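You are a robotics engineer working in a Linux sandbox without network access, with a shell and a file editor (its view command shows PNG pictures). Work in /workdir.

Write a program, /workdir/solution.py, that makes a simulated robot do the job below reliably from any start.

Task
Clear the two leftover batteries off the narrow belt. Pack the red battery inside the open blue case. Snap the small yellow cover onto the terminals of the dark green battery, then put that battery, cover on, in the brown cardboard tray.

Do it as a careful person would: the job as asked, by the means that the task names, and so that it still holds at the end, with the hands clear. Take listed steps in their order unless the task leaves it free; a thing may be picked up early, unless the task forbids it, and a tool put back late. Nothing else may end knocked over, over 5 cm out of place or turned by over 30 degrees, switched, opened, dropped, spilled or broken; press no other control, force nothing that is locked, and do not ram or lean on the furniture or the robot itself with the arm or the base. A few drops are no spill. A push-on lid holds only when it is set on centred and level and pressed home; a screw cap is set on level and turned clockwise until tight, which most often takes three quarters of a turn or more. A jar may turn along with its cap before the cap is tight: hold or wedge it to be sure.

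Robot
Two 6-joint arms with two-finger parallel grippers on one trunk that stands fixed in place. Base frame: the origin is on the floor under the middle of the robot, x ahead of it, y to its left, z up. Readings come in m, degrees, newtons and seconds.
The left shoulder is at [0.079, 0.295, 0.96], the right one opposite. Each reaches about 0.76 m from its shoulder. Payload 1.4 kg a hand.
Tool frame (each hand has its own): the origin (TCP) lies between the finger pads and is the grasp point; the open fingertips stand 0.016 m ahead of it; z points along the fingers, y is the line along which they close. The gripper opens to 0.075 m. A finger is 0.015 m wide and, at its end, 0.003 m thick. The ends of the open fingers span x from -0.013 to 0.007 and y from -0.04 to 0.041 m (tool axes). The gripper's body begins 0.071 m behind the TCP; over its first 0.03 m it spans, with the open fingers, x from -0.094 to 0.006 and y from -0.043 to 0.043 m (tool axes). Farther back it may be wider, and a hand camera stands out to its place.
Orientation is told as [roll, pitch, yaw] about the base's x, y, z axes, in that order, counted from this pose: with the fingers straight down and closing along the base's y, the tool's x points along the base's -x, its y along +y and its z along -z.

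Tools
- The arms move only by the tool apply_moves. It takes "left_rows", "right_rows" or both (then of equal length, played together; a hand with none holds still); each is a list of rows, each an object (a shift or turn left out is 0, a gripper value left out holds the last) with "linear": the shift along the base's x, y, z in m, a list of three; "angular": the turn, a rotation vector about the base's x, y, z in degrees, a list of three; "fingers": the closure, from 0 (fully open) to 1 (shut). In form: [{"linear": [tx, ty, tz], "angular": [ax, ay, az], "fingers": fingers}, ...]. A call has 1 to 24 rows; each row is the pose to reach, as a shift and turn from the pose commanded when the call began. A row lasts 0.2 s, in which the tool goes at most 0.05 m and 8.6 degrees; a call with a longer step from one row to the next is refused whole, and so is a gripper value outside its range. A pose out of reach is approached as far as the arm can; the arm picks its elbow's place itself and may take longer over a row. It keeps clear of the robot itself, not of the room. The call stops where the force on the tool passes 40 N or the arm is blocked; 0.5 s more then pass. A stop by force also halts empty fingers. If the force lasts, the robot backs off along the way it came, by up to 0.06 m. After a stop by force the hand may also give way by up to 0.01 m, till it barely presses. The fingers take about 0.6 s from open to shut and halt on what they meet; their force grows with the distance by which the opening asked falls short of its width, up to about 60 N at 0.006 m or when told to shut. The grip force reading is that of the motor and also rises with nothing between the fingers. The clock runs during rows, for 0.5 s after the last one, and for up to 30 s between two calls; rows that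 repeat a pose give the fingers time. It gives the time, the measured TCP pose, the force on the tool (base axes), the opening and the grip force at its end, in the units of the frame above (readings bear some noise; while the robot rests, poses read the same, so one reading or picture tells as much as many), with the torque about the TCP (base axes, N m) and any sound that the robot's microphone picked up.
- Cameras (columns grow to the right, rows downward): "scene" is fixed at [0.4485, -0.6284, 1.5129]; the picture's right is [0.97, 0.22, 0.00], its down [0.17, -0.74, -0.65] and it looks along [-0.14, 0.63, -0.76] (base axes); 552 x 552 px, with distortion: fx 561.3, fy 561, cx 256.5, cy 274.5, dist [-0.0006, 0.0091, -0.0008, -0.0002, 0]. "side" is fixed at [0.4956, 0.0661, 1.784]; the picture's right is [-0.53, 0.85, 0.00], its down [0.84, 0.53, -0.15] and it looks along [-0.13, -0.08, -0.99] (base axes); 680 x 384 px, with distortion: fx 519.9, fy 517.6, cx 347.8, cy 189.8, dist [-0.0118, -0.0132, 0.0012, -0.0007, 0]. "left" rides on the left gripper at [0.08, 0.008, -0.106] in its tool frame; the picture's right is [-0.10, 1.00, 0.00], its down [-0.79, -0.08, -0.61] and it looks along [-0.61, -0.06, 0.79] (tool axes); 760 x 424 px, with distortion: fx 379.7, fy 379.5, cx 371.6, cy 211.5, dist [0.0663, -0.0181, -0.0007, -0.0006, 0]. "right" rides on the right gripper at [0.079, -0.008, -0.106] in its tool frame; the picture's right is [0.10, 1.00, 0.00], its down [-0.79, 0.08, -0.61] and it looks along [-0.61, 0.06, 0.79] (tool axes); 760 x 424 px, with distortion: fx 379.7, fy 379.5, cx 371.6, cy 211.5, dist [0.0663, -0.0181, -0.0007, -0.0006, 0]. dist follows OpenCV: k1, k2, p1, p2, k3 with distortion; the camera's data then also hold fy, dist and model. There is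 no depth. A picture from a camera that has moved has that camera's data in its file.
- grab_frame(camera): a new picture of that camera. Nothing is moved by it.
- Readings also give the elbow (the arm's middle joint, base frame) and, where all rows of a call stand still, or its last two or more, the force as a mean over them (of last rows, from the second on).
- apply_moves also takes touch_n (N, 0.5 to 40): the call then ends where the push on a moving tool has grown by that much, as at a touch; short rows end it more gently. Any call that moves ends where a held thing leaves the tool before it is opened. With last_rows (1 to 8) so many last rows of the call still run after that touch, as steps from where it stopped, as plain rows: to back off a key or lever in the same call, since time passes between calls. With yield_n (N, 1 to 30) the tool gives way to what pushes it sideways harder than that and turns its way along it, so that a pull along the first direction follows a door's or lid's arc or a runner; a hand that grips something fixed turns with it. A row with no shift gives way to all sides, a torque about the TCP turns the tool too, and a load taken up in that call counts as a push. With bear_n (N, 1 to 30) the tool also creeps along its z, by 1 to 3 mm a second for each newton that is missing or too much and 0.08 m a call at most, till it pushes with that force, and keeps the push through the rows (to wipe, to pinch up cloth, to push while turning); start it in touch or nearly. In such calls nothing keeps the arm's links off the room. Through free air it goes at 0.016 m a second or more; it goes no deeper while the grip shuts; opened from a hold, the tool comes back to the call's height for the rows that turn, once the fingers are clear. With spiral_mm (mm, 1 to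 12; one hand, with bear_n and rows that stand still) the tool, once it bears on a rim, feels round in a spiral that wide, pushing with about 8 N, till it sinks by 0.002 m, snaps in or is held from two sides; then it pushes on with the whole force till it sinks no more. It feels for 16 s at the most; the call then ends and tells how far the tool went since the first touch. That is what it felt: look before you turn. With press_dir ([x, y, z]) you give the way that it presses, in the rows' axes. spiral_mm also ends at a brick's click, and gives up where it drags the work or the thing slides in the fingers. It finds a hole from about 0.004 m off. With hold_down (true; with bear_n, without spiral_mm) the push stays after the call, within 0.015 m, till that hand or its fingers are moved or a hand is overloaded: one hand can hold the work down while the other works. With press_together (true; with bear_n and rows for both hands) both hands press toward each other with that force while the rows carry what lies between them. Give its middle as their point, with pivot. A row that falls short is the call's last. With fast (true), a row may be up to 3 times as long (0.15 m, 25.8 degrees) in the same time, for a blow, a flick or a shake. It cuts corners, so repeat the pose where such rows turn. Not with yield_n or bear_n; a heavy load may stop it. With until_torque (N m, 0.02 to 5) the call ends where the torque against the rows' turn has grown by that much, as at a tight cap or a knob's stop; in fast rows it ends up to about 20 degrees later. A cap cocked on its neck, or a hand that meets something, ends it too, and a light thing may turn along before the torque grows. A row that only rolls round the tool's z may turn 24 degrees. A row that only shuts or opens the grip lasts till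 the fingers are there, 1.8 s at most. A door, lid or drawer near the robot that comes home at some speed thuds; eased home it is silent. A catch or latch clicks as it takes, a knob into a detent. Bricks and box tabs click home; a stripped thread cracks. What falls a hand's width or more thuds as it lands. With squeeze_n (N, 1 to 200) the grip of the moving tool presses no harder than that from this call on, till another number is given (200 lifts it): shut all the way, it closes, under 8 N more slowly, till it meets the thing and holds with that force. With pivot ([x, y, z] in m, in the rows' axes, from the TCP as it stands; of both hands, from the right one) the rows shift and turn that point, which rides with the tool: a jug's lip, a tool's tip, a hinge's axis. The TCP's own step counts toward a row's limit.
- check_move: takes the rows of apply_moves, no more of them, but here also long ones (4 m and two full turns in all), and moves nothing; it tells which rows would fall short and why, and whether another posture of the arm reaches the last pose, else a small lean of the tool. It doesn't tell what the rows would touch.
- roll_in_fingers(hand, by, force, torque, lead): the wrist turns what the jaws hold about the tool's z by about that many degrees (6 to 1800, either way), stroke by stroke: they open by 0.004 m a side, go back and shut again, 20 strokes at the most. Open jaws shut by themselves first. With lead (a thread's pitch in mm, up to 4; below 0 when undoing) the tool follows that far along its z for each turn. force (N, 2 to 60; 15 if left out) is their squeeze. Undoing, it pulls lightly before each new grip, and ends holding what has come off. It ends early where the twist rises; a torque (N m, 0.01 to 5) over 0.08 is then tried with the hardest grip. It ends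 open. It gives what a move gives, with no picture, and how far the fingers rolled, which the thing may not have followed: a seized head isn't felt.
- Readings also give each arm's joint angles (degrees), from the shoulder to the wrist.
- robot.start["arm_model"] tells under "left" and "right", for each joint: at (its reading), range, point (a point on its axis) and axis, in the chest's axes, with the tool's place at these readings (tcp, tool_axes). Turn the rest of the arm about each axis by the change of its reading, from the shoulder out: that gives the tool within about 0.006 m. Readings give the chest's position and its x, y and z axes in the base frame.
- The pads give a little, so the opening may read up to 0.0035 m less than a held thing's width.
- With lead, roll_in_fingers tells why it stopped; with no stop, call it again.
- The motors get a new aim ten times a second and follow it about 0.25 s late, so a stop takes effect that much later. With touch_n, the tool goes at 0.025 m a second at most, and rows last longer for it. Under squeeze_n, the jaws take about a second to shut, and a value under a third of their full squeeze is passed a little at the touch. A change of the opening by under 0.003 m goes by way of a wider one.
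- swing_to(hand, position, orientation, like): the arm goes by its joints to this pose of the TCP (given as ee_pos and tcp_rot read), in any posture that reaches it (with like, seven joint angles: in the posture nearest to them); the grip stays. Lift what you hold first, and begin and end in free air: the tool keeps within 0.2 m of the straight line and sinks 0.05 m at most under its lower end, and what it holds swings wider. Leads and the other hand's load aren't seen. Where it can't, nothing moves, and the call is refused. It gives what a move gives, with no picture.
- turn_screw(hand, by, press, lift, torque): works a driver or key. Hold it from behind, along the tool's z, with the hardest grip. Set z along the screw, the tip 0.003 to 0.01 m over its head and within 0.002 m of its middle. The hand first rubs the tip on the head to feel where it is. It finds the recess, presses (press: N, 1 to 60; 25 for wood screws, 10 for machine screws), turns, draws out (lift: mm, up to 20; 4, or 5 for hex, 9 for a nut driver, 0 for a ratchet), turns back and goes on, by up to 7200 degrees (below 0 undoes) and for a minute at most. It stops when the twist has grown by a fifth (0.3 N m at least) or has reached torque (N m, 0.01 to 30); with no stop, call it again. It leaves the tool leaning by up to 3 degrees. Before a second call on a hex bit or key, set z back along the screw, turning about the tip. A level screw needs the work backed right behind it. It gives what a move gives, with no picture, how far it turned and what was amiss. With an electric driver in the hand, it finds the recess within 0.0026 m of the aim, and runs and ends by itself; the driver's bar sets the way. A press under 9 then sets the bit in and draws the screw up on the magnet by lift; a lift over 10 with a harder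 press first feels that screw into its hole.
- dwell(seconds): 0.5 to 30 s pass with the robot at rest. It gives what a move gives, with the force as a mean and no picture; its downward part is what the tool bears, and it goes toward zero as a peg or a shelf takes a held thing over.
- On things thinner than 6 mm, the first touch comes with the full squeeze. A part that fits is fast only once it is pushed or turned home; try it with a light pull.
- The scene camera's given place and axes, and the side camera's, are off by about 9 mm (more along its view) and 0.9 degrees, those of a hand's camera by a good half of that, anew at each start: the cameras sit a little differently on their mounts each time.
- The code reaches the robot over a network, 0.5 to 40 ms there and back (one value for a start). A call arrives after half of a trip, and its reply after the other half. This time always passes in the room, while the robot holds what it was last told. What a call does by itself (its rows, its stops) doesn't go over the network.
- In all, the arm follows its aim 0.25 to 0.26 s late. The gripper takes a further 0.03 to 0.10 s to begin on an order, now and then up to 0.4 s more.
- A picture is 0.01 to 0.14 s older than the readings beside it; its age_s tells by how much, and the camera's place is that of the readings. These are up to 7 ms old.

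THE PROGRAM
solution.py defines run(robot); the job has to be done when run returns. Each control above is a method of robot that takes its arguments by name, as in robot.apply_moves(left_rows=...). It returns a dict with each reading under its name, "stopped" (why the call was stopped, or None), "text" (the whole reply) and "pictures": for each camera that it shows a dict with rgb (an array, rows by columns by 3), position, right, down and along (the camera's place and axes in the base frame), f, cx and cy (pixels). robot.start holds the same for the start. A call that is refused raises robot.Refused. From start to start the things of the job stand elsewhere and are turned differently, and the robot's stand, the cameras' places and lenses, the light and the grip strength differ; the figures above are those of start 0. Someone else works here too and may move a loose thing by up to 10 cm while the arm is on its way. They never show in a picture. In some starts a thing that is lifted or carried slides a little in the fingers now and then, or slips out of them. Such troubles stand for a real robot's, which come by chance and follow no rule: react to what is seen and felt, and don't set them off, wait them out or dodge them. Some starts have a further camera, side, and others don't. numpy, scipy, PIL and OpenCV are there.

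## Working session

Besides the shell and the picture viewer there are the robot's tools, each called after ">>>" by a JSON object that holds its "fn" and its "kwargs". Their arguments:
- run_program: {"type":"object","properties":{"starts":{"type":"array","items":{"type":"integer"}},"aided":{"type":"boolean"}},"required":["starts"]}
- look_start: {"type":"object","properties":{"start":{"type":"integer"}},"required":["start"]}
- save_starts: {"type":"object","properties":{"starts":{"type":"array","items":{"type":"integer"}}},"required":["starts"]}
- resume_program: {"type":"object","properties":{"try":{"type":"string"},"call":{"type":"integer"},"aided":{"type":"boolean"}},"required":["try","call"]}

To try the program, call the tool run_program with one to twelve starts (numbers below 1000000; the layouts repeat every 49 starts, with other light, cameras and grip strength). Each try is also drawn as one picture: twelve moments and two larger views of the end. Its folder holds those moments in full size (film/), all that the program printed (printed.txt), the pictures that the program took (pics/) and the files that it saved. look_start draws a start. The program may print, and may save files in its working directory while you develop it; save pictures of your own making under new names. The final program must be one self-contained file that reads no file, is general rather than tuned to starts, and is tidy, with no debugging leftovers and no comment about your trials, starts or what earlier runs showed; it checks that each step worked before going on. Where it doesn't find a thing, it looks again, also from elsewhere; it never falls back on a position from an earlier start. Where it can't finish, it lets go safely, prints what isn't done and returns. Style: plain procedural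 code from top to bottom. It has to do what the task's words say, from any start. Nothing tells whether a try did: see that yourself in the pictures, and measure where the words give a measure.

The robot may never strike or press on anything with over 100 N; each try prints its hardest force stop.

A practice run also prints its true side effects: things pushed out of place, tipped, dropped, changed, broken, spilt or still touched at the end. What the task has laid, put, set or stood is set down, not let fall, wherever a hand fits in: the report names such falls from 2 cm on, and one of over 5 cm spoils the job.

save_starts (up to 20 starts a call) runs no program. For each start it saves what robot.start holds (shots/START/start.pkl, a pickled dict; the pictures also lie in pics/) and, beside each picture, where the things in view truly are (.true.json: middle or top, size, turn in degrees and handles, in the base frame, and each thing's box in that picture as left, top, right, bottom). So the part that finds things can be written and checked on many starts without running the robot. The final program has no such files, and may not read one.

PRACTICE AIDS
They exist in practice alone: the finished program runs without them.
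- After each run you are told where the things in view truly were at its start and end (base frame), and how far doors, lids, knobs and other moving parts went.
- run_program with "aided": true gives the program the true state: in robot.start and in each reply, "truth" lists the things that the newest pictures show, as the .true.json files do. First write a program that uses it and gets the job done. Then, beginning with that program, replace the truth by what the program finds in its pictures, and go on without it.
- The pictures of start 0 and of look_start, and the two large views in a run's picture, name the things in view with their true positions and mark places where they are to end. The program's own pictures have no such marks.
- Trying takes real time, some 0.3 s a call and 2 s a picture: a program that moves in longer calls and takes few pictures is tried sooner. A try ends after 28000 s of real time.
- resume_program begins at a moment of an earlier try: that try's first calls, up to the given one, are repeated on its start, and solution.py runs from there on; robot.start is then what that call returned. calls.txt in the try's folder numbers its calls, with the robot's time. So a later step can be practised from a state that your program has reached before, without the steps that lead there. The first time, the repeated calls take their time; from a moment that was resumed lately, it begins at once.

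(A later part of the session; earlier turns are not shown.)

```bash
cd /workdir; cat src/c_vision.py
```

```text
# ---------------------------------------------------------------- seeing

def project(view, points):
    """The pixels of points that are given in the camera's frame."""
    depth = np.maximum(points[..., 2], 0.01)
    x, y = points[..., 0] / depth, points[..., 1] / depth
    k1, k2, p1, p2, k3 = view["dist"]
    r2 = np.minimum(x * x + y * y, 2)
    swell = 1 + r2 * (k1 + r2 * (k2 + r2 * k3)) + 2 * (p1 * y + p2 * x)
    return np.stack([view["f"] * (x * swell + p2 * r2) + view["cx"],
                     view["fy"] * (y * swell + p1 * r2) + view["cy"]], -1)


def sample(image, pixels, order=0):
    return map_coordinates(image, [pixels[..., 1], pixels[..., 0]], order=order)


def silhouette(view, pose, parts, margin=0):
    """The pixels that convex parts cover, at a pose in the camera's frame."""
    mask = np.zeros(view["rgb"].shape[:2], np.uint8)
    for part in parts:
        pixels = np.clip(project(view, carried(pose, part)), -9999, 9999)
        cv2.fillConvexPoly(mask, cv2.convexHull(pixels.round().astype(np.int32)), 1)
    return cv2.dilate(mask, np.ones((2 * margin + 1,) * 2, np.uint8)) > 0


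def finger_outlines(hand):
    return [(FINGER + Y * ARM[hand]["opening"] / 2) * [1, side, 1] for side in (1, -1)]


def past_the_hand(view):
    """The pixels that the hand does not hide."""
    parts = []
    for finger in finger_outlines(view["hand"]):
        parts += [finger[1:], np.vstack([finger[[0, 1, 6]], finger[[0, 6]] - 0.02 * Z])]
    body = prism(100, 200, -75, -71) - 0.046 * X
    return ~silhouette(view, expected(view["hand"], "fingers")[0], parts + [body], 3)


def prepare(hand, picture):
    """A picture balanced so that the belt is white, and the pixels in each thing's colour."""
    view = {"fy": picture["f"], "dist": np.zeros(5), **picture, "hand": hand}
    rgb = picture["rgb"].astype(np.float32)
    belt = grid(np.linspace(0.38, 0.8, 85), np.linspace(-0.45, 0.4, 121), [BELT_Z])
    pixels = project(view, carried(inv(camera_pose(hand)), belt))
    colours = np.stack([sample(rgb[..., channel], pixels) for channel in range(3)], -1)
    colours = np.vstack([colours[colours.min(1) > 0], rgb[::60, ::60].reshape(-1, 3) + 1])
    colours = colours[colours.min(1) >= 0.8 * np.percentile(colours.min(1), 92)]
    white = np.median(colours, 0)
    ARM[hand]["tints"].append(white / white.mean())
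    view["rgb"] = rgb / (np.median(ARM[hand]["tints"], 0) * white.mean())
    smooth = cv2.GaussianBlur(view["rgb"], (0, 0), 1.1)
    red, green, blue = cv2.split(smooth)
    hue, vivid, bright = cv2.split(cv2.cvtColor(smooth, cv2.COLOR_RGB2HSV))
    colour = view["colour"] = {
        "tray": (abs(hue - 29) < 9) & (vivid > 0.35),
        "case": (abs(hue - 217) < 12) & (vivid > 0.4),
        "cover": (abs(hue - 48) < 8) & (vivid > 0.5) & (bright > 0.15),
        "green": (abs(hue - 138) < 30) & (vivid > 0.12) & (vivid * bright > 0.035),
        "red": (red - green > np.minimum(0.028, 0.008 + 0.05 * bright)) & (blue - green > 0.3 * (green - red))
        & (red > blue - 0.01),
    }
    dark = (bright < 0.5) & ~colour["tray"] & ~colour["case"] & ~colour["green"]
    greenish = colour["green"] | (green - np.maximum(red, blue) > 0.015) & (bright < 0.7)
    view["inside"] = dict(colour, green=greenish, red=colour["red"] | dark, gap=dark, fingers=dark)
    view["belt"] = (vivid < 0.16) & (bright > 0.5) & ~colour["red"]
    view["channels"], view["mouth"] = (red, green, blue), np.zeros(dark.shape, bool)
    return view


def peer_into(view, box):
    """A container's light tints its battery: in there, all that lacks the container's colour counts as that."""
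    colour, (red, green, blue) = view["colour"], view["channels"]
    top = SHAPE[box][0][:, 2].max() / MM
    mouth = silhouette(view, expected(view["hand"], box)[0], [prism(*INSIDE[box][0] * 2 / MM, top, top)])
    lining = mouth & colour[box] & view["clear"]
    if lining.sum() < 100 + 0.4 * (mouth & view["clear"]).sum():
        return
    if box == "case":
        name, plain = "red", (blue - red < 0.45 * np.median((blue - red)[lining])) & ~colour["green"]
        view["mouth"] = mouth
    else:
        name, plain = "green", red < 1.1 * green
    colour[name][mouth] = view["inside"][name][mouth] = (plain & ~colour["cover"])[mouth]
    colour[box][mouth] &= ~plain[mouth]


def outline(view, name, pose, parts):
    """Points along a thing's rim in its own frame, the rim's way there, and the points per edge."""
    edges = []
    if name == "fingers":
        first, second = finger_outlines(view["hand"])
        for finger in (first, second[::-1]):
            edges += [(a, b, []) for a, b in zip(finger, finger[1:])]
    else:
        rays = [carried(pose, part) @ view["camera"][:3, :3].T for part in parts]
        flat = [(ray[:, :2] / np.maximum(-ray[:, 2:], MM) * 1000).astype(np.float32) for ray in rays]
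        hulls = [cv2.convexHull(corners, returnPoints=False)[:, 0] for corners in flat]
        for index in range(len(parts) if name == "cover" else 1):
            others = [project(view, carried(pose, part[hull])).astype(np.float32)
                      for part, hull in zip(parts, hulls) if part is not parts[index]]
            corners = parts[index][hulls[index]]
            edges += [(a, b, others) for a, b in zip(corners, np.roll(corners, -1, 0))]
    rows = []
    for a, b, others in edges:
        ends = carried(pose, np.array([a, b]))
        length = view["f"] * norm(np.subtract(*(ends / norm(ends, axis=1, keepdims=True))))
        if length > 6:
            count = min(int(length / 3), 40)
            points = a + np.linspace(2.5 / length, 1 - 2.5 / length, count)[:, None] * (b - a)
            for point, pixel in zip(points, project(view, carried(pose, points)).tolist()):
                if all(cv2.pointPolygonTest(other, pixel, True) < -1.5 for other in others):
                    rows.append(np.r_[point, (b - a) / norm(b - a), count])
    rows = np.reshape(rows, (-1, 7))
    if name in HOME:    # a battery's glossy side mirrors the belt when it is seen edge on
        eye, half = inv(pose)[:2, 3], parts[0][:, :2].max(0)
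        edge_on = abs((abs(eye) - half) / norm(pose[:3, 3]) - 0.11) < 0.11
        rows = rows[~(edge_on & (np.sign(eye) * rows[:, :2] > half - MM)).any(1)]
    return rows[:, :3], rows[:, 3:6], rows[:, 6]


def find_rim(view, name, signal, pixels, normals, window):
    """How far along each normal the picture shows the thing's rim, and whether it does."""
    steps = np.arange(-np.ceil(window) - 3, np.ceil(window) + 3.1, 0.5)
    line = pixels[:, None] + normals[:, None] * steps[:, None]
    beside = normals[:, None, ::-1] * [1, -1]
    profile = np.mean([sample(signal, line + side * beside, 1) for side in (-1, 0, 1)], 0)
    fall = -2 * gaussian_filter1d(profile, 1.6, axis=1, order=1)
    inside, clear = sample(view["inside"][name], line), sample(view["clear"], line)
    beyond = ~sample(view["colour"].get(name, view["inside"][name]), line)
    score = fall * (fall >= np.roll(fall, 1, 1)) * (fall >= np.roll(fall, -1, 1)) * (fall > 0.025)
    score *= (np.roll(inside, 3, 1) | np.roll(inside, 6, 1)) & np.roll(beyond, -6, 1)
    score *= np.roll(clear, 3, 1) & np.roll(clear, -3, 1) & (abs(steps) <= window)
    best = np.clip((score / (1 + (steps / window) ** 2)).argmax(1), 1, len(steps) - 2)
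    rows = np.arange(len(best))
    before, peak, after = (fall[rows, best + side] for side in (-1, 0, 1))
    between = 0.25 * (before - after) / np.minimum(before - 2 * peak + after, -1e-9)
    return steps[best] + np.clip(between, -0.5, 0.5), score[rows, best] > 0


def fit(view, name, start, doubt, window):
    """Fit a thing's outline to the picture, from a pose in the camera's frame with this covariance."""
    packed = name == "red" and sample(view["mouth"], project(view, start[None, :3, 3]))[0]
    mix, halo, roughness = RIM["packed" if packed else name]
    signal = view["rgb"] @ np.float32(mix)
    place = view["camera"] @ start
    parts = [carried(inv(place), np.maximum(carried(place, part), [-9, -9, BELT_Z + BELT_NAP]))
             for part in SHAPE.get(name, [])]
    open_to_view = unhidden(view, name)
    pose = start
    for window in np.geomspace(window, 2.5, 5):
        points, ways, counts = outline(view, name, pose, parts)
        pixels = project(view, carried(pose, points))
        ways = project(view, carried(pose, points + 1e-5 * ways)) - pixels
        normals = ways[:, ::-1] * [-1, 1] / (norm(ways, axis=1, keepdims=True) + 1e-12)
        shown = sample(view["clear"], pixels) & sample(open_to_view, pixels - 3 * normals)
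        if shown.sum() < 8:
            return None
        points, normals, counts, pixels = points[shown], normals[shown], counts[shown], pixels[shown]
        offsets, found = find_rim(view, name, signal, pixels, normals, window)
        rim = pixels + normals * (offsets - halo)[:, None]
        blur = np.hypot(0.15, roughness * view["f"] / carried(pose, points)[:, 2])
        for scale in (0.6, 0.3, 0.2):
            poses = nudged(pose, np.vstack([np.zeros(6), 1e-6 * np.eye(6)]))
            misses = ((project(view, carried(poses, points)) - rim) * normals).sum(-1)
            miss, effect = misses[0], (misses[1:] - misses[0]) / 1e-6
            trust = found / (0.3**2 + counts * blur**2 / 2) / (1 + (miss / (scale * window + blur)) ** 2) ** 2
            weight, slope = effect * trust @ effect.T, effect * trust @ miss
            sighting = {"pose": pose, "weight": weight, "slope": slope}
            pose = nudged(pose, -inv(np.eye(6) + doubt @ weight) @ (doubt @ slope + difference(pose, start)))
    matched = found & (abs(miss) < 1 + 2 * blur)
    overlap = 1.0
    if name in view["colour"]:
        shape = silhouette(view, pose, parts) & open_to_view
        overlap = max([(shape & patch).sum() / (shape | patch).sum() for patch in view["patches"]], default=0)
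    return dict(sighting, match=matched.mean(), overlap=overlap, score=matched.mean() * overlap, shown=shown.mean(),
                rim=rim[matched], lost=pixels[~matched])


def unhidden(view, name):
    """The pixels in which neither the hand nor another thing may stand in front of this one."""
    others = np.any([mask for other, mask in view["colour"].items() if other not in (name, "red")], 0)
    return view["clear"] & ~cv2.erode(np.uint8(others), np.ones((3, 3), np.uint8)).astype(bool)


def patches(view, name):
    """The largest patches in a thing's colour, with the holes that print and glare leave filled."""
    if name not in view["colour"]:
        return []
    mask = np.uint8(view["colour"][name] & view["clear"])
    mask = cv2.morphologyEx(mask, cv2.MORPH_OPEN, np.ones((3, 3), np.uint8))
    bridge = int(9 * MM * view["f"] / max(view["camera"][2, 3] - BELT_Z, 0.12))
    _, groups = cv2.connectedComponents(cv2.dilate(mask, np.ones((bridge, bridge), np.uint8)))
    groups *= mask
    filled = []
    for group in 1 + np.argsort(-np.bincount(groups.ravel())[1:])[:5]:
        hull = cv2.convexHull(cv2.findNonZero(np.uint8(groups == group)))
        filled.append(cv2.fillConvexPoly(np.zeros_like(mask), hull, 1).astype(bool))
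    open_to_view = unhidden(view, name) | (mask > 0)
    return [patch & open_to_view for patch in filled]


def floor_under(name, point):
    """The height of what a thing at this point would stand on."""
    for box, (half, floor) in INSIDE.items():
        if name not in INSIDE and box in ANCHOR and (abs(carried(inv(pose_of(box)), point)[0, :2]) < half).all():
            return BELT_Z + floor
    return BELT_Z


def guesses(view, name):
    """Resting poses at which a thing would cover a patch of its colour, the likeliest first."""
    eye, to_camera = view["camera"][:3, 3], inv(view["camera"])
    if name == "gap":
        places = grid(np.arange(0.45, 0.75, 0.002), np.linspace(-0.38, 0.38, 100), [BELT_Z]).reshape(-1, 100, 3)
        pixels = project(view, carried(to_camera, places))
        dark, belt = sample(view["inside"][name] & view["clear"], pixels), sample(view["belt"], pixels)
        slit = (dark & np.roll(belt, 6, 0) & np.roll(belt, -6, 0)).sum(1)
        return [shift([places[slit.argmax(), 0, 0], 0, BELT_Z + BELT_NAP])] if slit.max() > 10 else []
    corners = np.vstack(SHAPE[name])
    size = np.sort(np.ptp(corners, axis=0))
    cell = norm(size) / 24
    cells = grid(np.arange(-32, 33), np.arange(-32, 33), [0]) * cell
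    open_to_view = unhidden(view, name)
    ranked = []
    for patch in view["patches"]:
        rows, columns = np.nonzero(patch)
        ray = view["camera"][:3, :3] @ [columns.mean() - view["cx"], rows.mean() - view["cy"], view["f"]]
        scale = (BELT_Z + size[0] / 2 - eye[2]) / min(ray[2], -1)
        middle = eye + scale * ray
        if len(rows) * scale**2 < 0.2 * size[0] * size[2] or not (0.3 < middle[0] < 0.85 and abs(middle[1]) < 0.6):
            continue
        evidence = np.float32(2 * patch - 1) * open_to_view
        evidence = sample(evidence, project(view, carried(to_camera, middle + cells)), 1).reshape(65, 65)
        for rest in RESTS[name]:
            poses = shift(middle) @ turn(Z, np.arange(0, 180, 10) * DEG) @ rest
            trials = []
            for pose in resting(name, poses, floor_under(name, middle)):
                rays = carried(pose, corners) - eye
                shadow = (eye + rays * (middle[2] - eye[2]) / np.minimum(rays[:, 2:], -MM) - middle) / cell
                stencil = np.zeros((65, 65), np.float32)
                cv2.fillConvexPoly(stencil, cv2.convexHull(np.int32((shadow[:, 1::-1] + 32) * 16)), 1, shift=4)
                cover = cv2.filter2D(evidence, -1, stencil, borderType=cv2.BORDER_CONSTANT)
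                trials.append((cover.max(), shift(cells[cover.argmax()]) @ pose))
            ranked += sorted(trials, key=lambda trial: -trial[0])[:2]
    return [pose for score, pose in sorted(ranked, key=lambda trial: -trial[0])[:6] if score > 30]


def standing_doubt(name):
    """How well a thing's pose is known from the mere fact that it rests somewhere."""
    tilt, height = {"green": (1.0, 0.3), "red": (1, 0.6), "cover": (0.3, 0.2), "gap": (0.02, 0.1)}.get(name, (0.3, 0.5))
    return spread(tilt, 0.05 if name == "gap" else 60, 100, height) * ([1, 1, 1, 1, 0, 1] if name == "gap" else 1)


def search(view, name):
    """The best fit of a thing anywhere in the picture, if it is convincing."""
    known = snapshot()
    before = pose_of(name) if name in ANCHOR else UPRIGHT
    best = None
    for guess in guesses(view, name):
        if np.trace(guess[:3, :3] @ before[:3, :3].T) < 1:
            guess = nudged(guess, np.r_[np.pi * Z, 0, 0, 0])
        believe(name, guess, standing_doubt(name) * [1, 1, 0.2, 0.1, 0.1, 1])
        pose, effect = expected(view["hand"], name)
        window = np.clip(0.1 * norm(np.ptp(SHAPE[name][0], axis=0)) * view["f"] / norm(pose[:3, 3]), 5, 20)
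        sighting = fit(view, name, pose, effect @ COVARIANCE @ effect.T, window)
        usual = np.allclose(guess[2, :3], RESTS[name][0][2, :3], atol=0.1)
        elsewhere = norm(guess[:2, 3] - before[:2, 3]) > 30 * MM
        if sighting and sighting["shown"] > (0.45 if usual and (elsewhere or name in INSIDE) else 0.75):
            sighting["score"] -= 0 if usual else 0.1
            if sighting["score"] > (best["score"] if best else 0.5):
                best = dict(sighting, guess=guess)
    restore(known)
    return best


def follow(view, name):
    """Fit a thing near where it is expected."""
    pose, effect = expected(view["hand"], name)
    doubt = effect @ COVARIANCE @ effect.T
    window = 3 + 3 * np.sqrt(doubt[3, 3] + doubt[4, 4]) * view["f"] / norm(pose[:3, 3])
    return fit(view, name, pose, doubt, min(window, 25))


def cover_shows(view):
    """Whether the picture is yellow where the cover is expected."""
    pose = expected(view["hand"], "cover")[0]
    shape = silhouette(view, pose, SHAPE["cover"]) & view["clear"]
    about = silhouette(view, pose, SHAPE["cover"], int(2 * MM * view["f"] / norm(pose[:3, 3]))) & view["clear"]
    return view["colour"]["cover"][about].sum() > 0.4 * shape.sum() + 30


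def observe(view, name):
    """Bring what is known of a thing up to date; returns the sighting that was used, if any."""
    if HOLDER.get(name) == "green":
        return cover_shows(view) and dict(match=1, overlap=1, shown=1, surprise=0, rim=[], lost=[])
    hand = view["hand"]
    view["camera"] = camera_pose(hand)
    view["patches"] = patches(view, name)
    near = follow(view, name) if name in FOUND or HOLDER.get(name) or name == "fingers" else None
    score = near["score"] if near else 0
    if score < 0.65 and name != "fingers" and not HOLDER.get(name):
        anywhere = search(view, name)
        if anywhere and anywhere["score"] > score + 0.15:
            if name not in FOUND or not fuse(hand, name, anywhere, 25):
                view["puzzling"] |= name in FOUND
                believe(name, anywhere["guess"], standing_doubt(name))
                fuse(hand, name, anywhere, np.inf)
                anywhere["new"] = True
            return anywhere
    if score > 0.4 and near["shown"] > 0.2:
        if fuse(hand, name, near, 25):
            return near
        view["puzzling"] = True
    return None


def note_clutter(view):
    """Count the places where the belt looks bare, and those where something unknown darkens it."""
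    unexplained = view["clear"].copy()
    for name in ANCHOR:
        unexplained &= ~silhouette(view, expected(view["hand"], name)[0], SHAPE[name], 3) | (name == "gap")
    places = ROOM_CORNER + CELL * grid(*map(np.arange, ROOM_CELLS), [0])
    pixels = project(view, carried(inv(camera_pose(view["hand"])), places)).reshape(*ROOM_CELLS, 2)
    CLUTTER[:] += sample(unexplained * np.where(view["rgb"].min(2) < 0.35, 1.0, -3.0), pixels)


def examine(hand, picture):
    """Learn all that one picture of a hand's camera tells.

    Where it contradicts what was known, the arm is suspected first, and only then the things.
    """
    view = prepare(hand, picture)
    held = load(hand)
    known = snapshot()
    for looseness in (1, 5):
        restore(known)
        forget((hand, "play"), looseness * ARM_DOUBT["play"])
        view.update(seen={}, puzzling=False, clear=np.ones(view["belt"].shape, bool), looseness=looseness)
        if held:
            loosen(held[0], looseness * SLIDE)
        else:
            view["seen"]["fingers"] = observe(view, "fingers")
        view["clear"] = past_the_hand(view)
        for name in held:
            view["seen"][name] = observe(view, name)
        for name in held:
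            view["puzzling"] |= not view["seen"][name]
            view["clear"] &= ~silhouette(view, expected(hand, name)[0], SHAPE[name], 2)
        for name in SHAPE:
            if name not in held:
                view["seen"][name] = observe(view, name)
            if name in INSIDE and (view["seen"][name] or name in FOUND):
                peer_into(view, name)
        if not view["puzzling"]:
            break
    FOUND.update(name for name in SHAPE if view["seen"][name])
    note_clutter(view)
    return view
```

```bash
cd /workdir; cat src/d_plan.py src/e_move.py
```

```text
# ---------------------------------------------------------------- planning

JOINT_LOW = np.array([-100, -60, -57, -176, -84, -116]) * DEG
JOINT_HIGH = np.array([100, 110, 70, -6, 84, 116]) * DEG
GAPE = 16 * MM      # how much wider than a thing the fingers open
DETOUR = 5          # the cost of setting a thing down on the way
YAWS = turn(Z, np.arange(0, 360, 15) * DEG)


class Setback(Exception):
    """A step did not work out; the job goes on from whatever a fresh look shows."""


def hand_at(place, heading, tilt=0.0):
    return shift(place) @ turn(Z, heading) @ turn(Y, -tilt) @ FINGERS_DOWN


def joints_at(hand, tool):
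    """The readings at which the tool truly has these poses."""
    return joints_for(hand, inv(stand_error(hand)) @ tool) - joint_errors(hand)


def joint_room(joints):
    return np.minimum(joints - JOINT_LOW, JOINT_HIGH - joints).min(-1)


def within_reach(hand, tool):
    """The readings for a pose, with the tool leaning outward as far as the reach demands."""
    outward = (tool[:3, 3] - SHOULDER[hand]) * [1, 1, 0]
    leans = np.outer(np.arange(0, 60) * DEG, np.r_[np.cross(outward, Z) / norm(outward), 0, 0, 0])
    joints = joints_at(hand, nudged(tool, leans))
    return joints[np.argmax(np.minimum(joint_room(joints), 0))]


def hand_points(opening):
    """Points all over the lower side of a hand, in its tool frame."""
    points = []
    for back in np.arange(0, 80, 10):
        for x in np.linspace(-min(6 + 0.9 * back, 80), 7, 2 + back // 15):
            points += [(x, side * (opening / MM / 2 + out), 16 - back)
                       for side in (-1, 1) for out in (0, np.interp(back, [0, 28, 70], [3, 8, 25]))]
    body = grid(np.linspace(-94, 6, 7), np.linspace(-55, 55, 8), [-68])
    camera = grid([68, 80, 92], [-30, -15, 0, 15, 30], [-118, -94])
    return np.vstack([points, body, camera]) * MM


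def free_space(*ignored):
    """The distance from each cell of the room above the belt to the nearest thing."""
    heights = CLUTTER_HEIGHT * cv2.morphologyEx(np.float32(CLUTTER > 0), cv2.MORPH_OPEN, np.ones((7, 7)))
    for name in SHAPE:
        if name in ANCHOR and name != "gap" and name not in ignored and not HOLDER[name]:
            solids = [np.vstack([carried(pose_of(item), np.vstack(SHAPE[item])) for item in [name] + load(name)])]
            if name in INSIDE:
                solids.append(carried(pose_of(name), prism(*INSIDE[name][0] * 2 / MM, 0, 0)) * [1, 1, 0])
            for solid in solids:
                footprint = cv2.convexHull(np.int32((solid - ROOM_CORNER)[:, 1::-1] / CELL * 16))
                cv2.fillConvexPoly(heights, footprint, solid[:, 2].max() - BELT_Z, shift=4)
                cv2.polylines(heights, [footprint], True, solids[0][:, 2].max() - BELT_Z, shift=4)
    return distance_transform_edt(heights[..., None] <= np.arange(48) * CELL, CELL) - CELL / 2


def clearance(space, poses, points):
    """How near these points come to any thing, at each of the poses."""
    cells = np.rint((carried(poses, points) - ROOM_CORNER) / CELL).astype(int)
    return space[tuple(np.moveaxis(np.clip(cells, 0, np.array(space.shape) - 1), -1, 0))].min(-1)


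def awkwardness(hand, tools, opening, space):
    """A cost for working at each tool pose; endless where it is out of reach or in something's way."""
    room = np.minimum(joint_room(joints_at(hand, tools)), joint_room(joints_at(hand, raised(tools, 30 * MM))))
    cost = np.full(room.shape, np.inf)
    usable = (room > 1.5 * DEG) & (tools[..., 2, 2] < -0.3)
    tools, points = tools[usable], hand_points(opening)
    gap = np.minimum(clearance(space, tools, points),
                     carried(tools, points[points[:, 2] < -20 * MM])[..., 2].min(-1) - BELT_Z)
    tilt = -np.arcsin(tools[:, 2, 0])
    cost[usable] = (np.where(gap > 2 * MM, 12 * np.exp(-gap / (5 * MM)), np.inf)
                    + 3 * np.exp(-room[usable] / (6 * DEG)) + ((tilt - 10 * DEG) / (30 * DEG)) ** 2)
    return cost


def body_grips(name, pose):
    """The ways to take a resting thing by two sides: tool poses in its frame, and widths."""
    bottom, top = np.sort(carried(pose, np.vstack(SHAPE[name]))[:, 2])[[0, -1]]
    lowest = bottom + (0 if name == "cover" else 3.5 * MM)
    grips, widths = [], []
    for axis in np.flatnonzero(abs(pose[2, :3]) < 0.3):
        for side, tilt in grid([0, np.pi], np.arange(-35, 61, 5) * DEG):
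            heading = np.arctan2(-pose[0, axis], pose[1, axis]) + side
            tool = hand_at([*pose[:2, 3], top - 19 * MM], heading, tilt) @ shift(-8 * MM * Z)
            grips.append(inv(pose) @ raised(tool, max(lowest - carried(tool, FINGER)[:, 2].min(), 0)))
            widths.append(np.ptp(SHAPE[name][0][:, axis]))
    return np.reshape(grips, (-1, 4, 4)), np.array(widths)


def rib_grips(name, pose):
    """The ways to take the cover by its rib, with the fingertips standing on its plate."""
    rib = SHAPE[name][-1]
    grips = np.array([hand_at(0 * Z, heading, tilt) @ shift([-3 * MM, 0, -13 * MM])
                      for heading, tilt in grid([0, np.pi], np.arange(0, 36, 5) * DEG)])
    grips = raised(grips, rib[:, 2].min() - carried(grips, FINGER)[..., 2].min(-1, keepdims=True))
    return grips, np.full(len(grips), np.ptp(rib[:, 1]))


def handling(poses, grips, widths, space):
    """The cost, by hand, pose and grip, of taking or leaving a thing at these poses."""
    cost = np.zeros((len(HANDS), len(poses), len(grips)))
    for index, hand in enumerate(HANDS):
        for width in set(widths):
            tools = poses[:, None] @ grips[widths == width]
            cost[index][:, widths == width] = awkwardness(hand, tools, width + GAPE, space)
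    return cost + (widths / (45 * MM)) ** 2


def cheapest(poses, costs, count=240):
    order = np.argsort(costs)[:count]
    return poses[order], costs[order]


def belt_spots(name, rest):
    """Poses on the narrow belt, and a cost for crowding other things or the belt's edge there."""
    behind = pose_of("gap")[0, 3]
    places = grid(behind - np.arange(0.03, 0.16, 0.025), np.arange(-0.24, 0.25, 0.03), [0])
    poses = resting(name, (shift(places)[:, None] @ YAWS @ rest).reshape(-1, 4, 4), BELT_Z)
    gap = clearance(free_space(name), shift(poses[:, :3, 3] * [1, 1, 0]), np.zeros((1, 3)))
    edge = np.exp((behind - 0.155 - poses[:, 0, 3]) / 0.02)
    return poses[gap > 38 * MM], (8 * np.exp(-gap / (20 * MM)) + 0.5 * edge)[gap > 38 * MM]


def berths(name):
    """Poses in a battery's container, and a cost for coming near its walls."""
    box = HOME[name]
    half, floor = INSIDE[box]
    places = grid(*(np.linspace(-1, 1, 5)[:, None] * (half - 22 * MM)).T * 0.85, [0])
    poses = (shift(places)[:, None] @ YAWS @ RESTS[name][0]).reshape(-1, 4, 4)
    gap = (half - abs(carried(poses, np.vstack(SHAPE[name]))[..., :2])).min((1, 2))
    heading = np.arctan2(pose_of(box)[1, 0], pose_of(box)[0, 0])
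    poses = resting(name, shift(pose_of(box)[:3, 3]) @ turn(Z, heading) @ poses, BELT_Z + floor)
    return poses[gap > 4 * MM], 12 * np.exp(-gap[gap > 4 * MM] / (0.15 * half[1]))


def seats(batteries):
    """The cover's two poses on the green battery, for each pose of that."""
    return (batteries[..., None, :, :] @ turn(Z, np.array([0, np.pi])) @ SEAT).reshape(-1, 4, 4)


def capping_cost(batteries):
    """The cost of bringing the cover onto the green battery if that stands at these poses."""
    cover = pose_of("cover")
    ways = rib_grips("cover", cover)
    cost = handling(cover[None], *ways, free_space("cover", "green"))
    cost = cost + 2 * handling(seats(batteries), *ways, free_space("cover", "green"))
    return cost.min((0, 2)).reshape(-1, 2).min(1)


def onward_cost(name, poses, goals, goal_costs):
    """The cost of bringing a thing in one go from each of these poses to the best goal."""
    ways, space = body_grips(name, poses[0]), free_space(name)
    leaving = (handling(goals, *ways, space) + goal_costs[:, None]).min(1, keepdims=True)
    return (handling(poses, *ways, space) + leaving).min((0, 2))


def turning_cost(tools):
    """A slight preference, by hand, for tool poses that the hand is already over."""
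    misses = np.array([difference(tools, tool_pose(hand)) for hand in HANDS])
    return 1 - np.exp(-norm(misses[..., :3], axis=-1) / (12 * DEG) - norm(misses[..., 3:5], axis=-1) / (20 * MM))


def best_grip(name, ways, goals, goal_costs):
    """The cost, hand, grip and width of the best way to take a thing to one of the goals."""
    pose = pose_of(name)
    grips, widths = ways(name, pose)
    cost = handling(pose[None], grips, widths, free_space(name))[:, 0] + turning_cost(pose @ grips)
    space = free_space(name, "green") if ways is rib_grips else free_space(name)
    cost += (handling(goals, grips, widths, space) + goal_costs[:, None]).min(1)
    hand, grip = np.unravel_index(cost.argmin(), cost.shape)
    return cost.min(), HANDS[hand], grips[grip], widths[grip]


def best_goal(hand, name, goals, goal_costs, space):
    """The goal at which the hand can best leave what it holds."""
    grip = inv(pose_of(name)) @ tool_pose(hand)
    cost = goal_costs + awkwardness(hand, goals @ grip, ARM[hand]["opening"] + GAPE, space)
    cost += turning_cost(goals @ grip)[HANDS.index(hand)]
    if cost.min() == np.inf:
        raise Setback(f"the {hand} hand reaches no place for the {WORDS[name]}")
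    return goals[cost.argmin()]


def route(hand, goal):
    """Joint angles up from here, across and down to the goal, no higher than is needed."""
    start, space = tool_pose(hand), free_space()
    points = np.vstack([hand_points(ARM[hand]["opening"])] + [
        carried(inv(start) @ pose_of(name), np.vstack(SHAPE[name])) for name in load(hand)])
    for height in np.arange(min(start[2, 3], goal[2, 3], BELT_Z + 0.17), BELT_Z + 0.18, 0.01):
        def lifted(tool):
            return within_reach(hand, raised(tool, max(height - tool[2, 3], 0)))
        across = np.linspace(lifted(start), lifted(goal), 9) + joint_errors(hand)
        across = np.array([lifted(tool) for tool in stand_error(hand) @ frames(hand, across)[-1]])
        swept = frames(hand, np.linspace(across[:-1], across[1:], 5) + joint_errors(hand))[-1]
        if clearance(space, stand_error(hand) @ swept, points).min() > 14 * MM:
            break
    return [*across, within_reach(hand, goal)]


# ---------------------------------------------------------------- moving

PARKED = {"left": hand_at([0.3, 0.36, 0.98], 0), "right": hand_at([0.3, -0.36, 0.98], 0)}


def play(robot, hand, rows, **options):
    reply = robot.apply_moves(**{hand + "_rows": rows}, **options)
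    take_readings(reply)
    ARM[hand]["heard"] += str(reply.get("heard") or "")
    return reply


def command(robot, hand, aims, stride, pause=1):
    """Lead the commanded pose through these joint angles, by at most stride a row."""
    arm = ARM[hand]
    aims = np.vstack([arm["aim"], aims])
    aims = np.linspace(aims[:-1], aims[1:], 6, axis=1).reshape(-1, 6)
    tools = frames(hand, aims)[-1]
    steps = difference(tools[1:], tools[:-1])
    rows = np.r_[0, np.cumsum(np.maximum(norm(steps[:, 3:], axis=1) / stride, norm(steps[:, :3], axis=1) / (7 * DEG)))]
    marks = np.r_[np.linspace(0, rows[-1], int(rows[-1]) + 2)[1:], np.full(pause, rows[-1])]
    aims = np.transpose([np.interp(marks, rows, angles) for angles in aims.T])
    for first in range(0, len(aims), 24):
        steps = difference(frames(hand, aims[first:first + 24])[-1], frames(hand, arm["aim"])[-1])
        reply = play(robot, hand, [{"linear": step[3:].tolist(), "angular": (step[:3] / DEG).tolist()} for step in steps])
        arm["aim"] = aims[first + len(steps) - 1]
        if reply["stopped"] or "out of reach" in reply["text"]:
            arm["aim"], arm["stopped"] = arm["joints"], True
            raise Setback(f"the {hand} arm stopped: {reply['stopped'] or 'out of reach'}")


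def drive(robot, hand, path, stride, pause=1):
    """Bring the joints along a path, commanding them ahead by as much as friction holds them back."""
    arm = ARM[hand]
    if joint_room(np.array(path)).min() < -1.5 * DEG:
        raise Setback(f"the {hand} arm cannot reach that far")
    path = np.vstack([arm["joints"], path])
    lead, aims = arm["aim"] - arm["joints"], []
    for joints, step in zip(path[1:], np.diff(path, axis=0)):
        share = 1 - np.exp(-abs(step) / (2 * FRICTION_LAG))
        lead = lead + share * (np.sign(step) * FRICTION_LAG - lead)
        aims.append(joints + lead)
    command(robot, hand, aims, stride, pause)


def straight(robot, hand, goal):
    start = tool_pose(hand)
    step = difference(goal, start)
    parts = np.linspace(0, 1, 2 + int(norm(step[3:]) / (4 * MM)))[1:]
    drive(robot, hand, [within_reach(hand, nudged(start, part * step)) for part in parts], 10 * MM)


def lift(robot, hand, height):
    straight(robot, hand, raised(tool_pose(hand), height))


def travel(robot, hand, goal):
    """Go to a pose in free air, with the other hand out of the way."""
    for other in HANDS:
        if other != hand:
            park(robot, other)
    drive(robot, hand, route(hand, goal), (20 if load(hand) else 30) * MM, 2)


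def park(robot, hand):
    if norm(difference(PARKED[hand], tool_pose(hand))[3:]) > 50 * MM:
        drive(robot, hand, route(hand, PARKED[hand]), 30 * MM)


def nudge(robot, hand, step):
    """Move the commanded pose by a small step."""
    command(robot, hand, [joints_for(hand, nudged(frames(hand, ARM[hand]["aim"])[-1], step))], 4 * MM)


def pushing(hand):
    """How far below the tool its commanded pose lies."""
    return frames(hand, ARM[hand]["joints"])[-1][2, 3] - frames(hand, ARM[hand]["aim"])[-1][2, 3]


def lower_to(robot, hand, goal, tolerance):
    """Come down to a pose inside a funnel, correcting sideways what the soft joints leave over."""
    if tool_pose(hand)[2, 3] - goal[2, 3] > 10 * MM:
        straight(robot, hand, raised(goal, 4 * MM))
    for _ in range(20):
        miss = difference(goal, tool_pose(hand))
        aside, above = norm(miss[3:5]), -miss[5]
        if aside < tolerance and above < tolerance or pushing(hand) > 13 * MM:
            return
        sink = np.clip(above - 3 * max(aside - tolerance, 0), -MM * (above < MM), 2 * MM)
        nudge(robot, hand, np.r_[0.3 * miss[:3], 0.8 * miss[3:5], -sink])


def touch_down(robot, hand, goal):
    """Creep down, over a goal, till something bears the hand."""
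    for _ in range(30):
        if pushing(hand) > 10 * MM:
            return
        miss = difference(goal, tool_pose(hand))
        nudge(robot, hand, np.r_[0, 0, 0, np.clip(0.7 * miss[3:5], -MM, MM), -2 * MM])
    raise Setback(f"the {hand} hand feels nothing under it")


def press(robot, hand, force):
    """Bear straight down with about this force, and with none to the sides."""
    poses = frames(hand, ARM[hand]["joints"] + joint_errors(hand))
    fingertips = (poses[-1] @ shift(20 * MM * Z))[:3, 3]
    command(robot, hand, [ARM[hand]["joints"] + torques(poses, fingertips, -force * Z) / STIFFNESS], 6 * MM)


def set_fingers(robot, hand, opening):
    if abs(opening - ARM[hand]["opening"]) > 2 * MM:
        play(robot, hand, [{"fingers": float(np.clip(1 - opening / FULL_OPENING, 0, 1))}] * 3, squeeze_n=45)
```

```bash
cd /workdir; cat src/f_job.py; cat dev/foot.py; cat dev/mk.py dev/ed.py
```

```text
# ---------------------------------------------------------------- looking about

def look(robot, hand):
    """Take a picture; returns the things that it shows."""
    view = examine(hand, robot.grab_frame(camera=hand)["pictures"][hand])
    return {name for name in SHAPE if view["seen"][name]}


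def look_at(robot, point, swing=0.0):
    """Look at a point of the belt, from a side that is swung this far off the arm's direction."""
    hand = max(HANDS, key=lambda hand: len(load(hand)) + SHOULDER[hand][1] * point[1])
    heading = np.arctan2(point[1] - SHOULDER[hand][1], point[0] - SHOULDER[hand][0]) + swing
    place = np.r_[point[:2], BELT_Z + 0.155] - 0.11 * turn(Z, heading)[:3, 0]
    if joint_room(within_reach(hand, hand_at(place, heading))) >= 0:
        travel(robot, hand, hand_at(place, heading))
        if not load(hand):
            set_fingers(robot, hand, FULL_OPENING)
        look(robot, hand)


def find(robot, *names):
    """Look for things that are not found: first where they were, then all along the belt."""
    for name in names:
        views = [(pose_of(name)[:2, 3], swing) for swing in (0, 50, -50)] if name in ANCHOR else []
        for x, swing in [(0.48, 0), (0.58, 30), (0.42, -30), (0.68, 0)]:
            views += [((x, y), swing) for y in (0.35, 0.2, 0.05, -0.05, -0.2, -0.38)]
        for point, swing in views:
            if name not in FOUND:
                look_at(robot, point, swing * DEG)
        if name not in FOUND:
            raise Setback(f"the {WORDS[name]} is nowhere to be seen")


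def check(robot, hand, *names):
    """Look at things that should be right in front of the hand; returns whether they are."""
    FOUND.difference_update(set(names) - look(robot, hand))
    return FOUND.issuperset(names)


def is_over(hand, goal):
    miss = difference(goal, tool_pose(hand))
    return norm(miss[3:5]) < 9 * MM and norm(miss[:3]) < 9 * DEG


def upright(name):
    return pose_of(name)[2, 2] > np.cos(12 * DEG)


def at_home(name):
    """Whether a battery lies on the floor of its container."""
    corners = carried(pose_of(name), np.vstack(SHAPE[name]))
    half, floor = INSIDE[HOME[name]]
    within = abs(carried(inv(pose_of(HOME[name])), corners)[:, :2]) < half + 3 * MM
    return within.all() and corners[:, 2].min() < BELT_Z + floor + 5 * MM


# ---------------------------------------------------------------- taking and leaving

def take(robot, name, ways, goals):
    """Pick a thing up in a way that suits one of its goals; returns the hand."""
    for _ in range(5):
        find(robot, name)
        cost, hand, grip, width = best_grip(name, ways, *goals())
        if cost == np.inf:
            raise Setback(f"no hand gets at the {WORDS[name]}")
        hover = raised(pose_of(name) @ grip, 40 * MM)
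        if is_over(hand, hover) and abs(tool_pose(hand)[2, 3] - hover[2, 3]) < 15 * MM:
            break
        travel(robot, hand, hover)
        check(robot, hand, name)
    else:
        raise Setback(f"the {WORDS[name]} is never where it was")
    set_fingers(robot, hand, 9 * MM if ways is rib_grips else width + GAPE)
    for height in (18 * MM, 8 * MM) if name == "cover" else (26 * MM if upright(name) else 16 * MM, 0):
        lower_to(robot, hand, raised(pose_of(name) @ grip, height), 1.2 * MM + height / 20)
        if not check(robot, hand, name) and height or not is_over(hand, pose_of(name) @ grip):
            raise Setback(f"the {WORDS[name]} has moved")
    if name == "cover":
        touch_down(robot, hand, pose_of(name) @ grip)
        press(robot, hand, 2.5)
    set_fingers(robot, hand, 0)
    if not max(width - 4 * MM, 0.8 * MM) < ARM[hand]["opening"] < width + 2 * MM:
        set_fingers(robot, hand, max(width, ARM[hand]["opening"]) + GAPE)
        FOUND.discard(name)
        raise Setback(f"the fingers have missed the {WORDS[name]}")
    held = inv(tool_pose(hand)) @ pose_of(name)
    across = held[:3, :3] @ np.rint(held[1, :3])
    held = nudged(held, np.r_[np.cross(across, Y), -held[1, 3] * Y])
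    believe(name, tool_pose(hand) @ held, spread(1, 1, 0.7, 0.7), hand)
    press(robot, hand, 0)
    lift(robot, hand, 22 * MM)
    feel_load(hand)
    look(robot, hand)
    return hand


def feel_load(hand):
    if ARM[hand]["opening"] < 0.8 * MM:
        raise Setback(f"the {WORDS[load(hand)[0]]} has slipped out")


def bearing(hand, name, pose):
    """The tool's pose at which the held thing has this one."""
    return pose @ inv(pose_of(name)) @ tool_pose(hand)


def carry(robot, hand, name, goals, landmark, height):
    """Bring a held thing over the best of its goals, which go by a landmark; returns that goal."""
    looked = False
    for _ in range(6):
        find(robot, landmark)
        goal = best_goal(hand, name, *goals(), free_space(*{landmark} - set(INSIDE)))
        sunk = landmark in INSIDE and floor_under(name, goal[:3, 3]) > BELT_Z
        hover = bearing(hand, name, raised(goal, height + sunk * np.ptp(SHAPE[landmark][0][:, 2])))
        if looked and is_over(hand, hover):
            return goal
        travel(robot, hand, hover)
        feel_load(hand)
        looked = check(robot, hand, landmark)
    raise Setback(f"the {WORDS[landmark]} is never where it was")


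def put(robot, hand, name, goals, landmark):
    """Set a held thing down at one of its goals, draw back and see where it stands."""
    goal = carry(robot, hand, name, goals, landmark, 20 * MM)
    lower_to(robot, hand, bearing(hand, name, raised(goal, 10 * MM)), 2.5 * MM)
    look(robot, hand)
    lower_to(robot, hand, bearing(hand, name, raised(goal, 3 * MM)), 2 * MM)
    touch_down(robot, hand, bearing(hand, name, goal))
    feel_load(hand)
    if pose_of(name)[2, 3] - goal[2, 3] > 8 * MM:
        raise Setback(f"something is in the way of the {WORDS[name]}")
    press(robot, hand, 1)
    set_fingers(robot, hand, ARM[hand]["opening"] + GAPE)
    believe(name, nudged(goal, difference(pose_of(name), goal) * [0, 0, 1, 1, 1, 0]), spread(1, 3, 2, 0.7))
    lift(robot, hand, 45 * MM)
    check(robot, hand, name, *load(name))
    find(robot, name, *load(name))


def move(robot, name, goals, landmark):
    """Bring a thing to one of its goals or, where no hand reaches both ends well, a stage nearer."""
    find(robot, name, landmark)
    stages = np.zeros((0, 4, 4)), np.zeros(0)
    if best_grip(name, body_grips, *goals())[0] > DETOUR + goals()[1].min() + 1:
        poses, costs = belt_spots(name, shift(-pose_of(name)[:3, 3]) @ pose_of(name))
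        stages = cheapest(poses, DETOUR + costs + onward_cost(name, poses, *goals()))

    def places():
        return [np.concatenate(pair) for pair in zip(goals(), stages)]
    put(robot, take(robot, name, body_grips, places), name, places, landmark)


def snap_on(robot):
    """Take the cover by its rib and press it onto the green battery till it snaps."""
    def goals():
        return seats(pose_of("green")), np.full(2, 0 if upright("green") else np.inf)
    hand = take(robot, "cover", rib_grips, goals)
    for _ in range(4):
        seat = carry(robot, hand, "cover", goals, "green", 35 * MM)
        seat = inv(pose_of("green")) @ seat
        for height in (20 * MM, 10 * MM):
            lower_to(robot, hand, bearing(hand, "cover", raised(pose_of("green") @ seat, height)), 1.5 * MM)
            if not check(robot, hand, "green") or not is_over(hand, bearing(hand, "cover", pose_of("green") @ seat)):
                break
        else:
            ARM[hand]["heard"] = ""
            goal = bearing(hand, "cover", pose_of("green") @ seat)
            lower_to(robot, hand, raised(goal, 4 * MM), 0.7 * MM)
            touch_down(robot, hand, goal)
            for force in (5, 9, 1):
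                press(robot, hand, force)
            if "snap" in ARM[hand]["heard"]:
                set_fingers(robot, hand, 32 * MM)
                believe("cover", pose_of("green") @ seat, spread(2, 3, 0.7, 0.5), "green")
                loosen("green", spread(0.5, 3, 2, 0))
                lift(robot, hand, 25 * MM)
                check(robot, hand, "green", "cover")
                return
            loosen("green", spread(0.5, 2, 1, 0))
        lift(robot, hand, 20 * MM)
    raise Setback("the cover does not snap on")


# ---------------------------------------------------------------- the job

def deliver(robot, name):
    """One go at putting a battery in its container; returns whether it is there."""
    move(robot, name, lambda: berths(name), HOME[name])
    return at_home(name)


def cap(robot, name):
    """One go at capping the battery, or at setting things out for it; returns whether the cover is on."""
    find(robot, name, "cover")
    here = capping_cost(pose_of(name))[0] if upright(name) else np.inf
    if here > 3:
        poses, costs = belt_spots(name, UPRIGHT)
        poses, costs = cheapest(poses, costs + capping_cost(poses))
        if costs[0] + 2.5 < here:
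            costs += np.minimum(onward_cost(name, poses, *berths(name)), DETOUR)
            move(robot, name, lambda: (poses, costs), name)
            return False
    snap_on(robot)
    return True


def free_hands(robot):
    """Draw back after a setback, and set down on the belt whatever is still held."""
    for hand in HANDS:
        arm = ARM[hand]
        for name in load(hand)[:1]:
            if arm["opening"] < 0.8 * MM:
                believe(name, resting(name, pose_of(name), BELT_Z), standing_doubt(name))
                FOUND.discard(name)
        if tool_pose(hand)[2, 3] < BELT_Z + 0.11:
            press(robot, hand, 0)
            lift(robot, hand, 20 * MM if load(hand) else 45 * MM)
        if arm["stopped"]:
            reply = robot.dwell(seconds=0.5)
            take_readings(robot.swing_to(hand=hand, position=reply[hand + "_ee_pos"], orientation=reply[hand + "_tcp_rot"],
                                         like=reply[hand + "_joint angles"]))
            arm["aim"], arm["stopped"] = joints_for(hand, read_pose(reply, hand)), False
        for name in load(hand)[:1]:
            put(robot, hand, name, lambda: belt_spots(name, RESTS[name][0]), name)


def run(robot):
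    steps = [(deliver, "red", "the red battery is not packed in the case"),
             (cap, "green", "the cover is not on the green battery"),
             (deliver, "green", "the green battery is not in the tray")]
    begin(robot.start)
    for hand in HANDS:
        examine(hand, robot.start["pictures"][hand])
    for y in (-0.08, -0.28, 0.26, 0.06):
        look_at(robot, (0.5, y))
    for _ in range(12):
        try:
            free_hands(robot)
            find(robot, *SHAPE)
            step, name, _ = steps[0]
            if step(robot, name):
                steps.pop(0)
        except Setback as setback:
            print("Setback:", setback)
        if not steps:
            break
    free_hands(robot)
    for hand in HANDS:
        park(robot, hand)
    for _, _, words in steps:
        print("Not done:", words)


# ==== development logging ====
import pickle as _pk, time as _tm, traceback as _tb
np.set_printoptions(precision=1, suppress=True, linewidth=200)
_MAXPICS = 85; _LOG = []; _TXT = []; _print = print
def print(*a):
    l = ' '.join(map(str, a)); _TXT.append(l)
    if not l.lstrip().startswith('#') or '-> (\'' in l or 'cap ->' in l or "['" in l: _print(('#%d ' % len(_LOG) if '#' not in l[:5] else '') + l.strip()[-600:])
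class _Tap:
    def __init__(s, r): s.r = r; s.start = r.start; s.Refused = r.Refused; s.truth = {}; s.last = r.start
    def __getattr__(s, n):
        def f(**k):
            if sum(x[0] == 'grab_frame' for x in _LOG) > _MAXPICS: raise RuntimeError('picture budget')
            o = getattr(s.r, n)(**k)
            if n == 'grab_frame':
                s.truth = {t['name']: t for t in o.get('truth') or [] if 'centre' in t}
                _LOG.append((n, k, dict(o, pictures={c: {a: b for a, b in p.items() if a != 'rgb'} for c, p in o['pictures'].items()}), _pk.dumps((snapshot(), ARM, FOUND, np.int16(CLUTTER)))))
            else:
                s.last = o; _LOG.append((n, k, dict(o), {h: ARM[h]['aim'].copy() for h in ARM}))
                extra = [l for l in o['text'].split('\n') if not l.startswith(('left_', 'right_', 'time', 'chest', 'right joints allow', 'left joints allow'))]
                if extra: print('   #%d' % len(_LOG), extra)
            return o
        return f
_examine = examine
def examine(hand, picture):
    c0 = tool_pose(hand); v = _examine(hand, picture)
    print('   #%d' % len(_LOG), hand[0], difference(tool_pose(hand), c0)[3:] * 1e3, ('LOOSE ' if v['looseness'] > 1 else '') + ' '.join('%s %.0f,%.0f/%.0f s%.0f%s' % (n[:3], s['match'] * 100, s['overlap'] * 100, s['shown'] * 100, s['surprise'], ' NEW' if s.get('new') else '*' if 'guess' in s else '') for n, s in v['seen'].items() if s and n != 'fingers'))
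    return v
_N={'cover':'terminal cover','green':'used battery','red':'block battery','case':'battery case','tray':'shipping tray'}
def _p(T): return '(%.3f %.3f %.3f h%.0f t%.0f)'%(*T[:3,3],np.degrees(np.arctan2(-T[0,1],T[1,1])),-np.degrees(np.arcsin(T[2,0])))
def _wrap(n,before=None,after=None):
    g=globals()[n]
    def f(*a,**k):
        if before: print('#%d'%len(_LOG),n,before(*a,**k))
        r=g(*a,**k)
        if after: print('#%d'%len(_LOG),n,'->',after(r,*a,**k))
        return r
    globals()[n]=f
_wrap('best_grip',after=lambda r,name,*a:'%s %.1f %s w%.0f %s'%(name,r[0],r[1],r[3]*1e3,_p(pose_of(name)@r[2])))
_wrap('best_goal',after=lambda r,hand,name,*a:_p(bearing(hand,name,r)))
_m=lambda r,robot,hand,goal,*a:'%s push %.0f Fz %s'%(difference(tool_pose(hand),goal)[3:]*1e3,pushing(hand)*1e3,robot.last[hand+'_ft_force'][2])
_wrap('lower_to',after=_m);_wrap('touch_down',after=_m)
_wrap('take',after=lambda r,robot,name,*a:'opening %.1f'%(ARM[r]['opening']*1e3))
_wrap('deliver',after=lambda r,robot,name:(name,r));_wrap('cap',after=lambda r,*a:r)
_run = run
def run(robot):
    t = _tm.process_time()
    try: _run(_Tap(robot))
    except Exception as e: print(' < '.join('%s:%d' % (f.name, f.lineno) for f in _tb.extract_tb(e.__traceback__)[::-1] if f.name != 'f'), repr(e))
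    print('calls', len(_LOG), 'pics', sum(x[0] == 'grab_frame' for x in _LOG), 'cpu %.0f' % (_tm.process_time() - t))
    if 'offline' not in robot.start: _pk.dump((dict(robot.start), _LOG), open('log.pkl', 'wb'))
    open('trace.txt', 'w').write('\n'.join(_TXT) + '\n')
import sys,glob
src=''.join(open(f).read() for f in sorted(glob.glob('/workdir/src/[a-z]_*.py')))
for f in sys.argv[1:]: src+=open(f).read()
open('/workdir/solution.py','w').write(src.rstrip()+'\n');compile(src,'s','exec');print(src.count('\n'),'lines')
def sub(f,a,b):
    f=f if '/' in f else '/workdir/src/'+f
    s=open(f).read();assert s.count(a)==1,(f,a,s.count(a));open(f,'w').write(s.replace(a,b))
```

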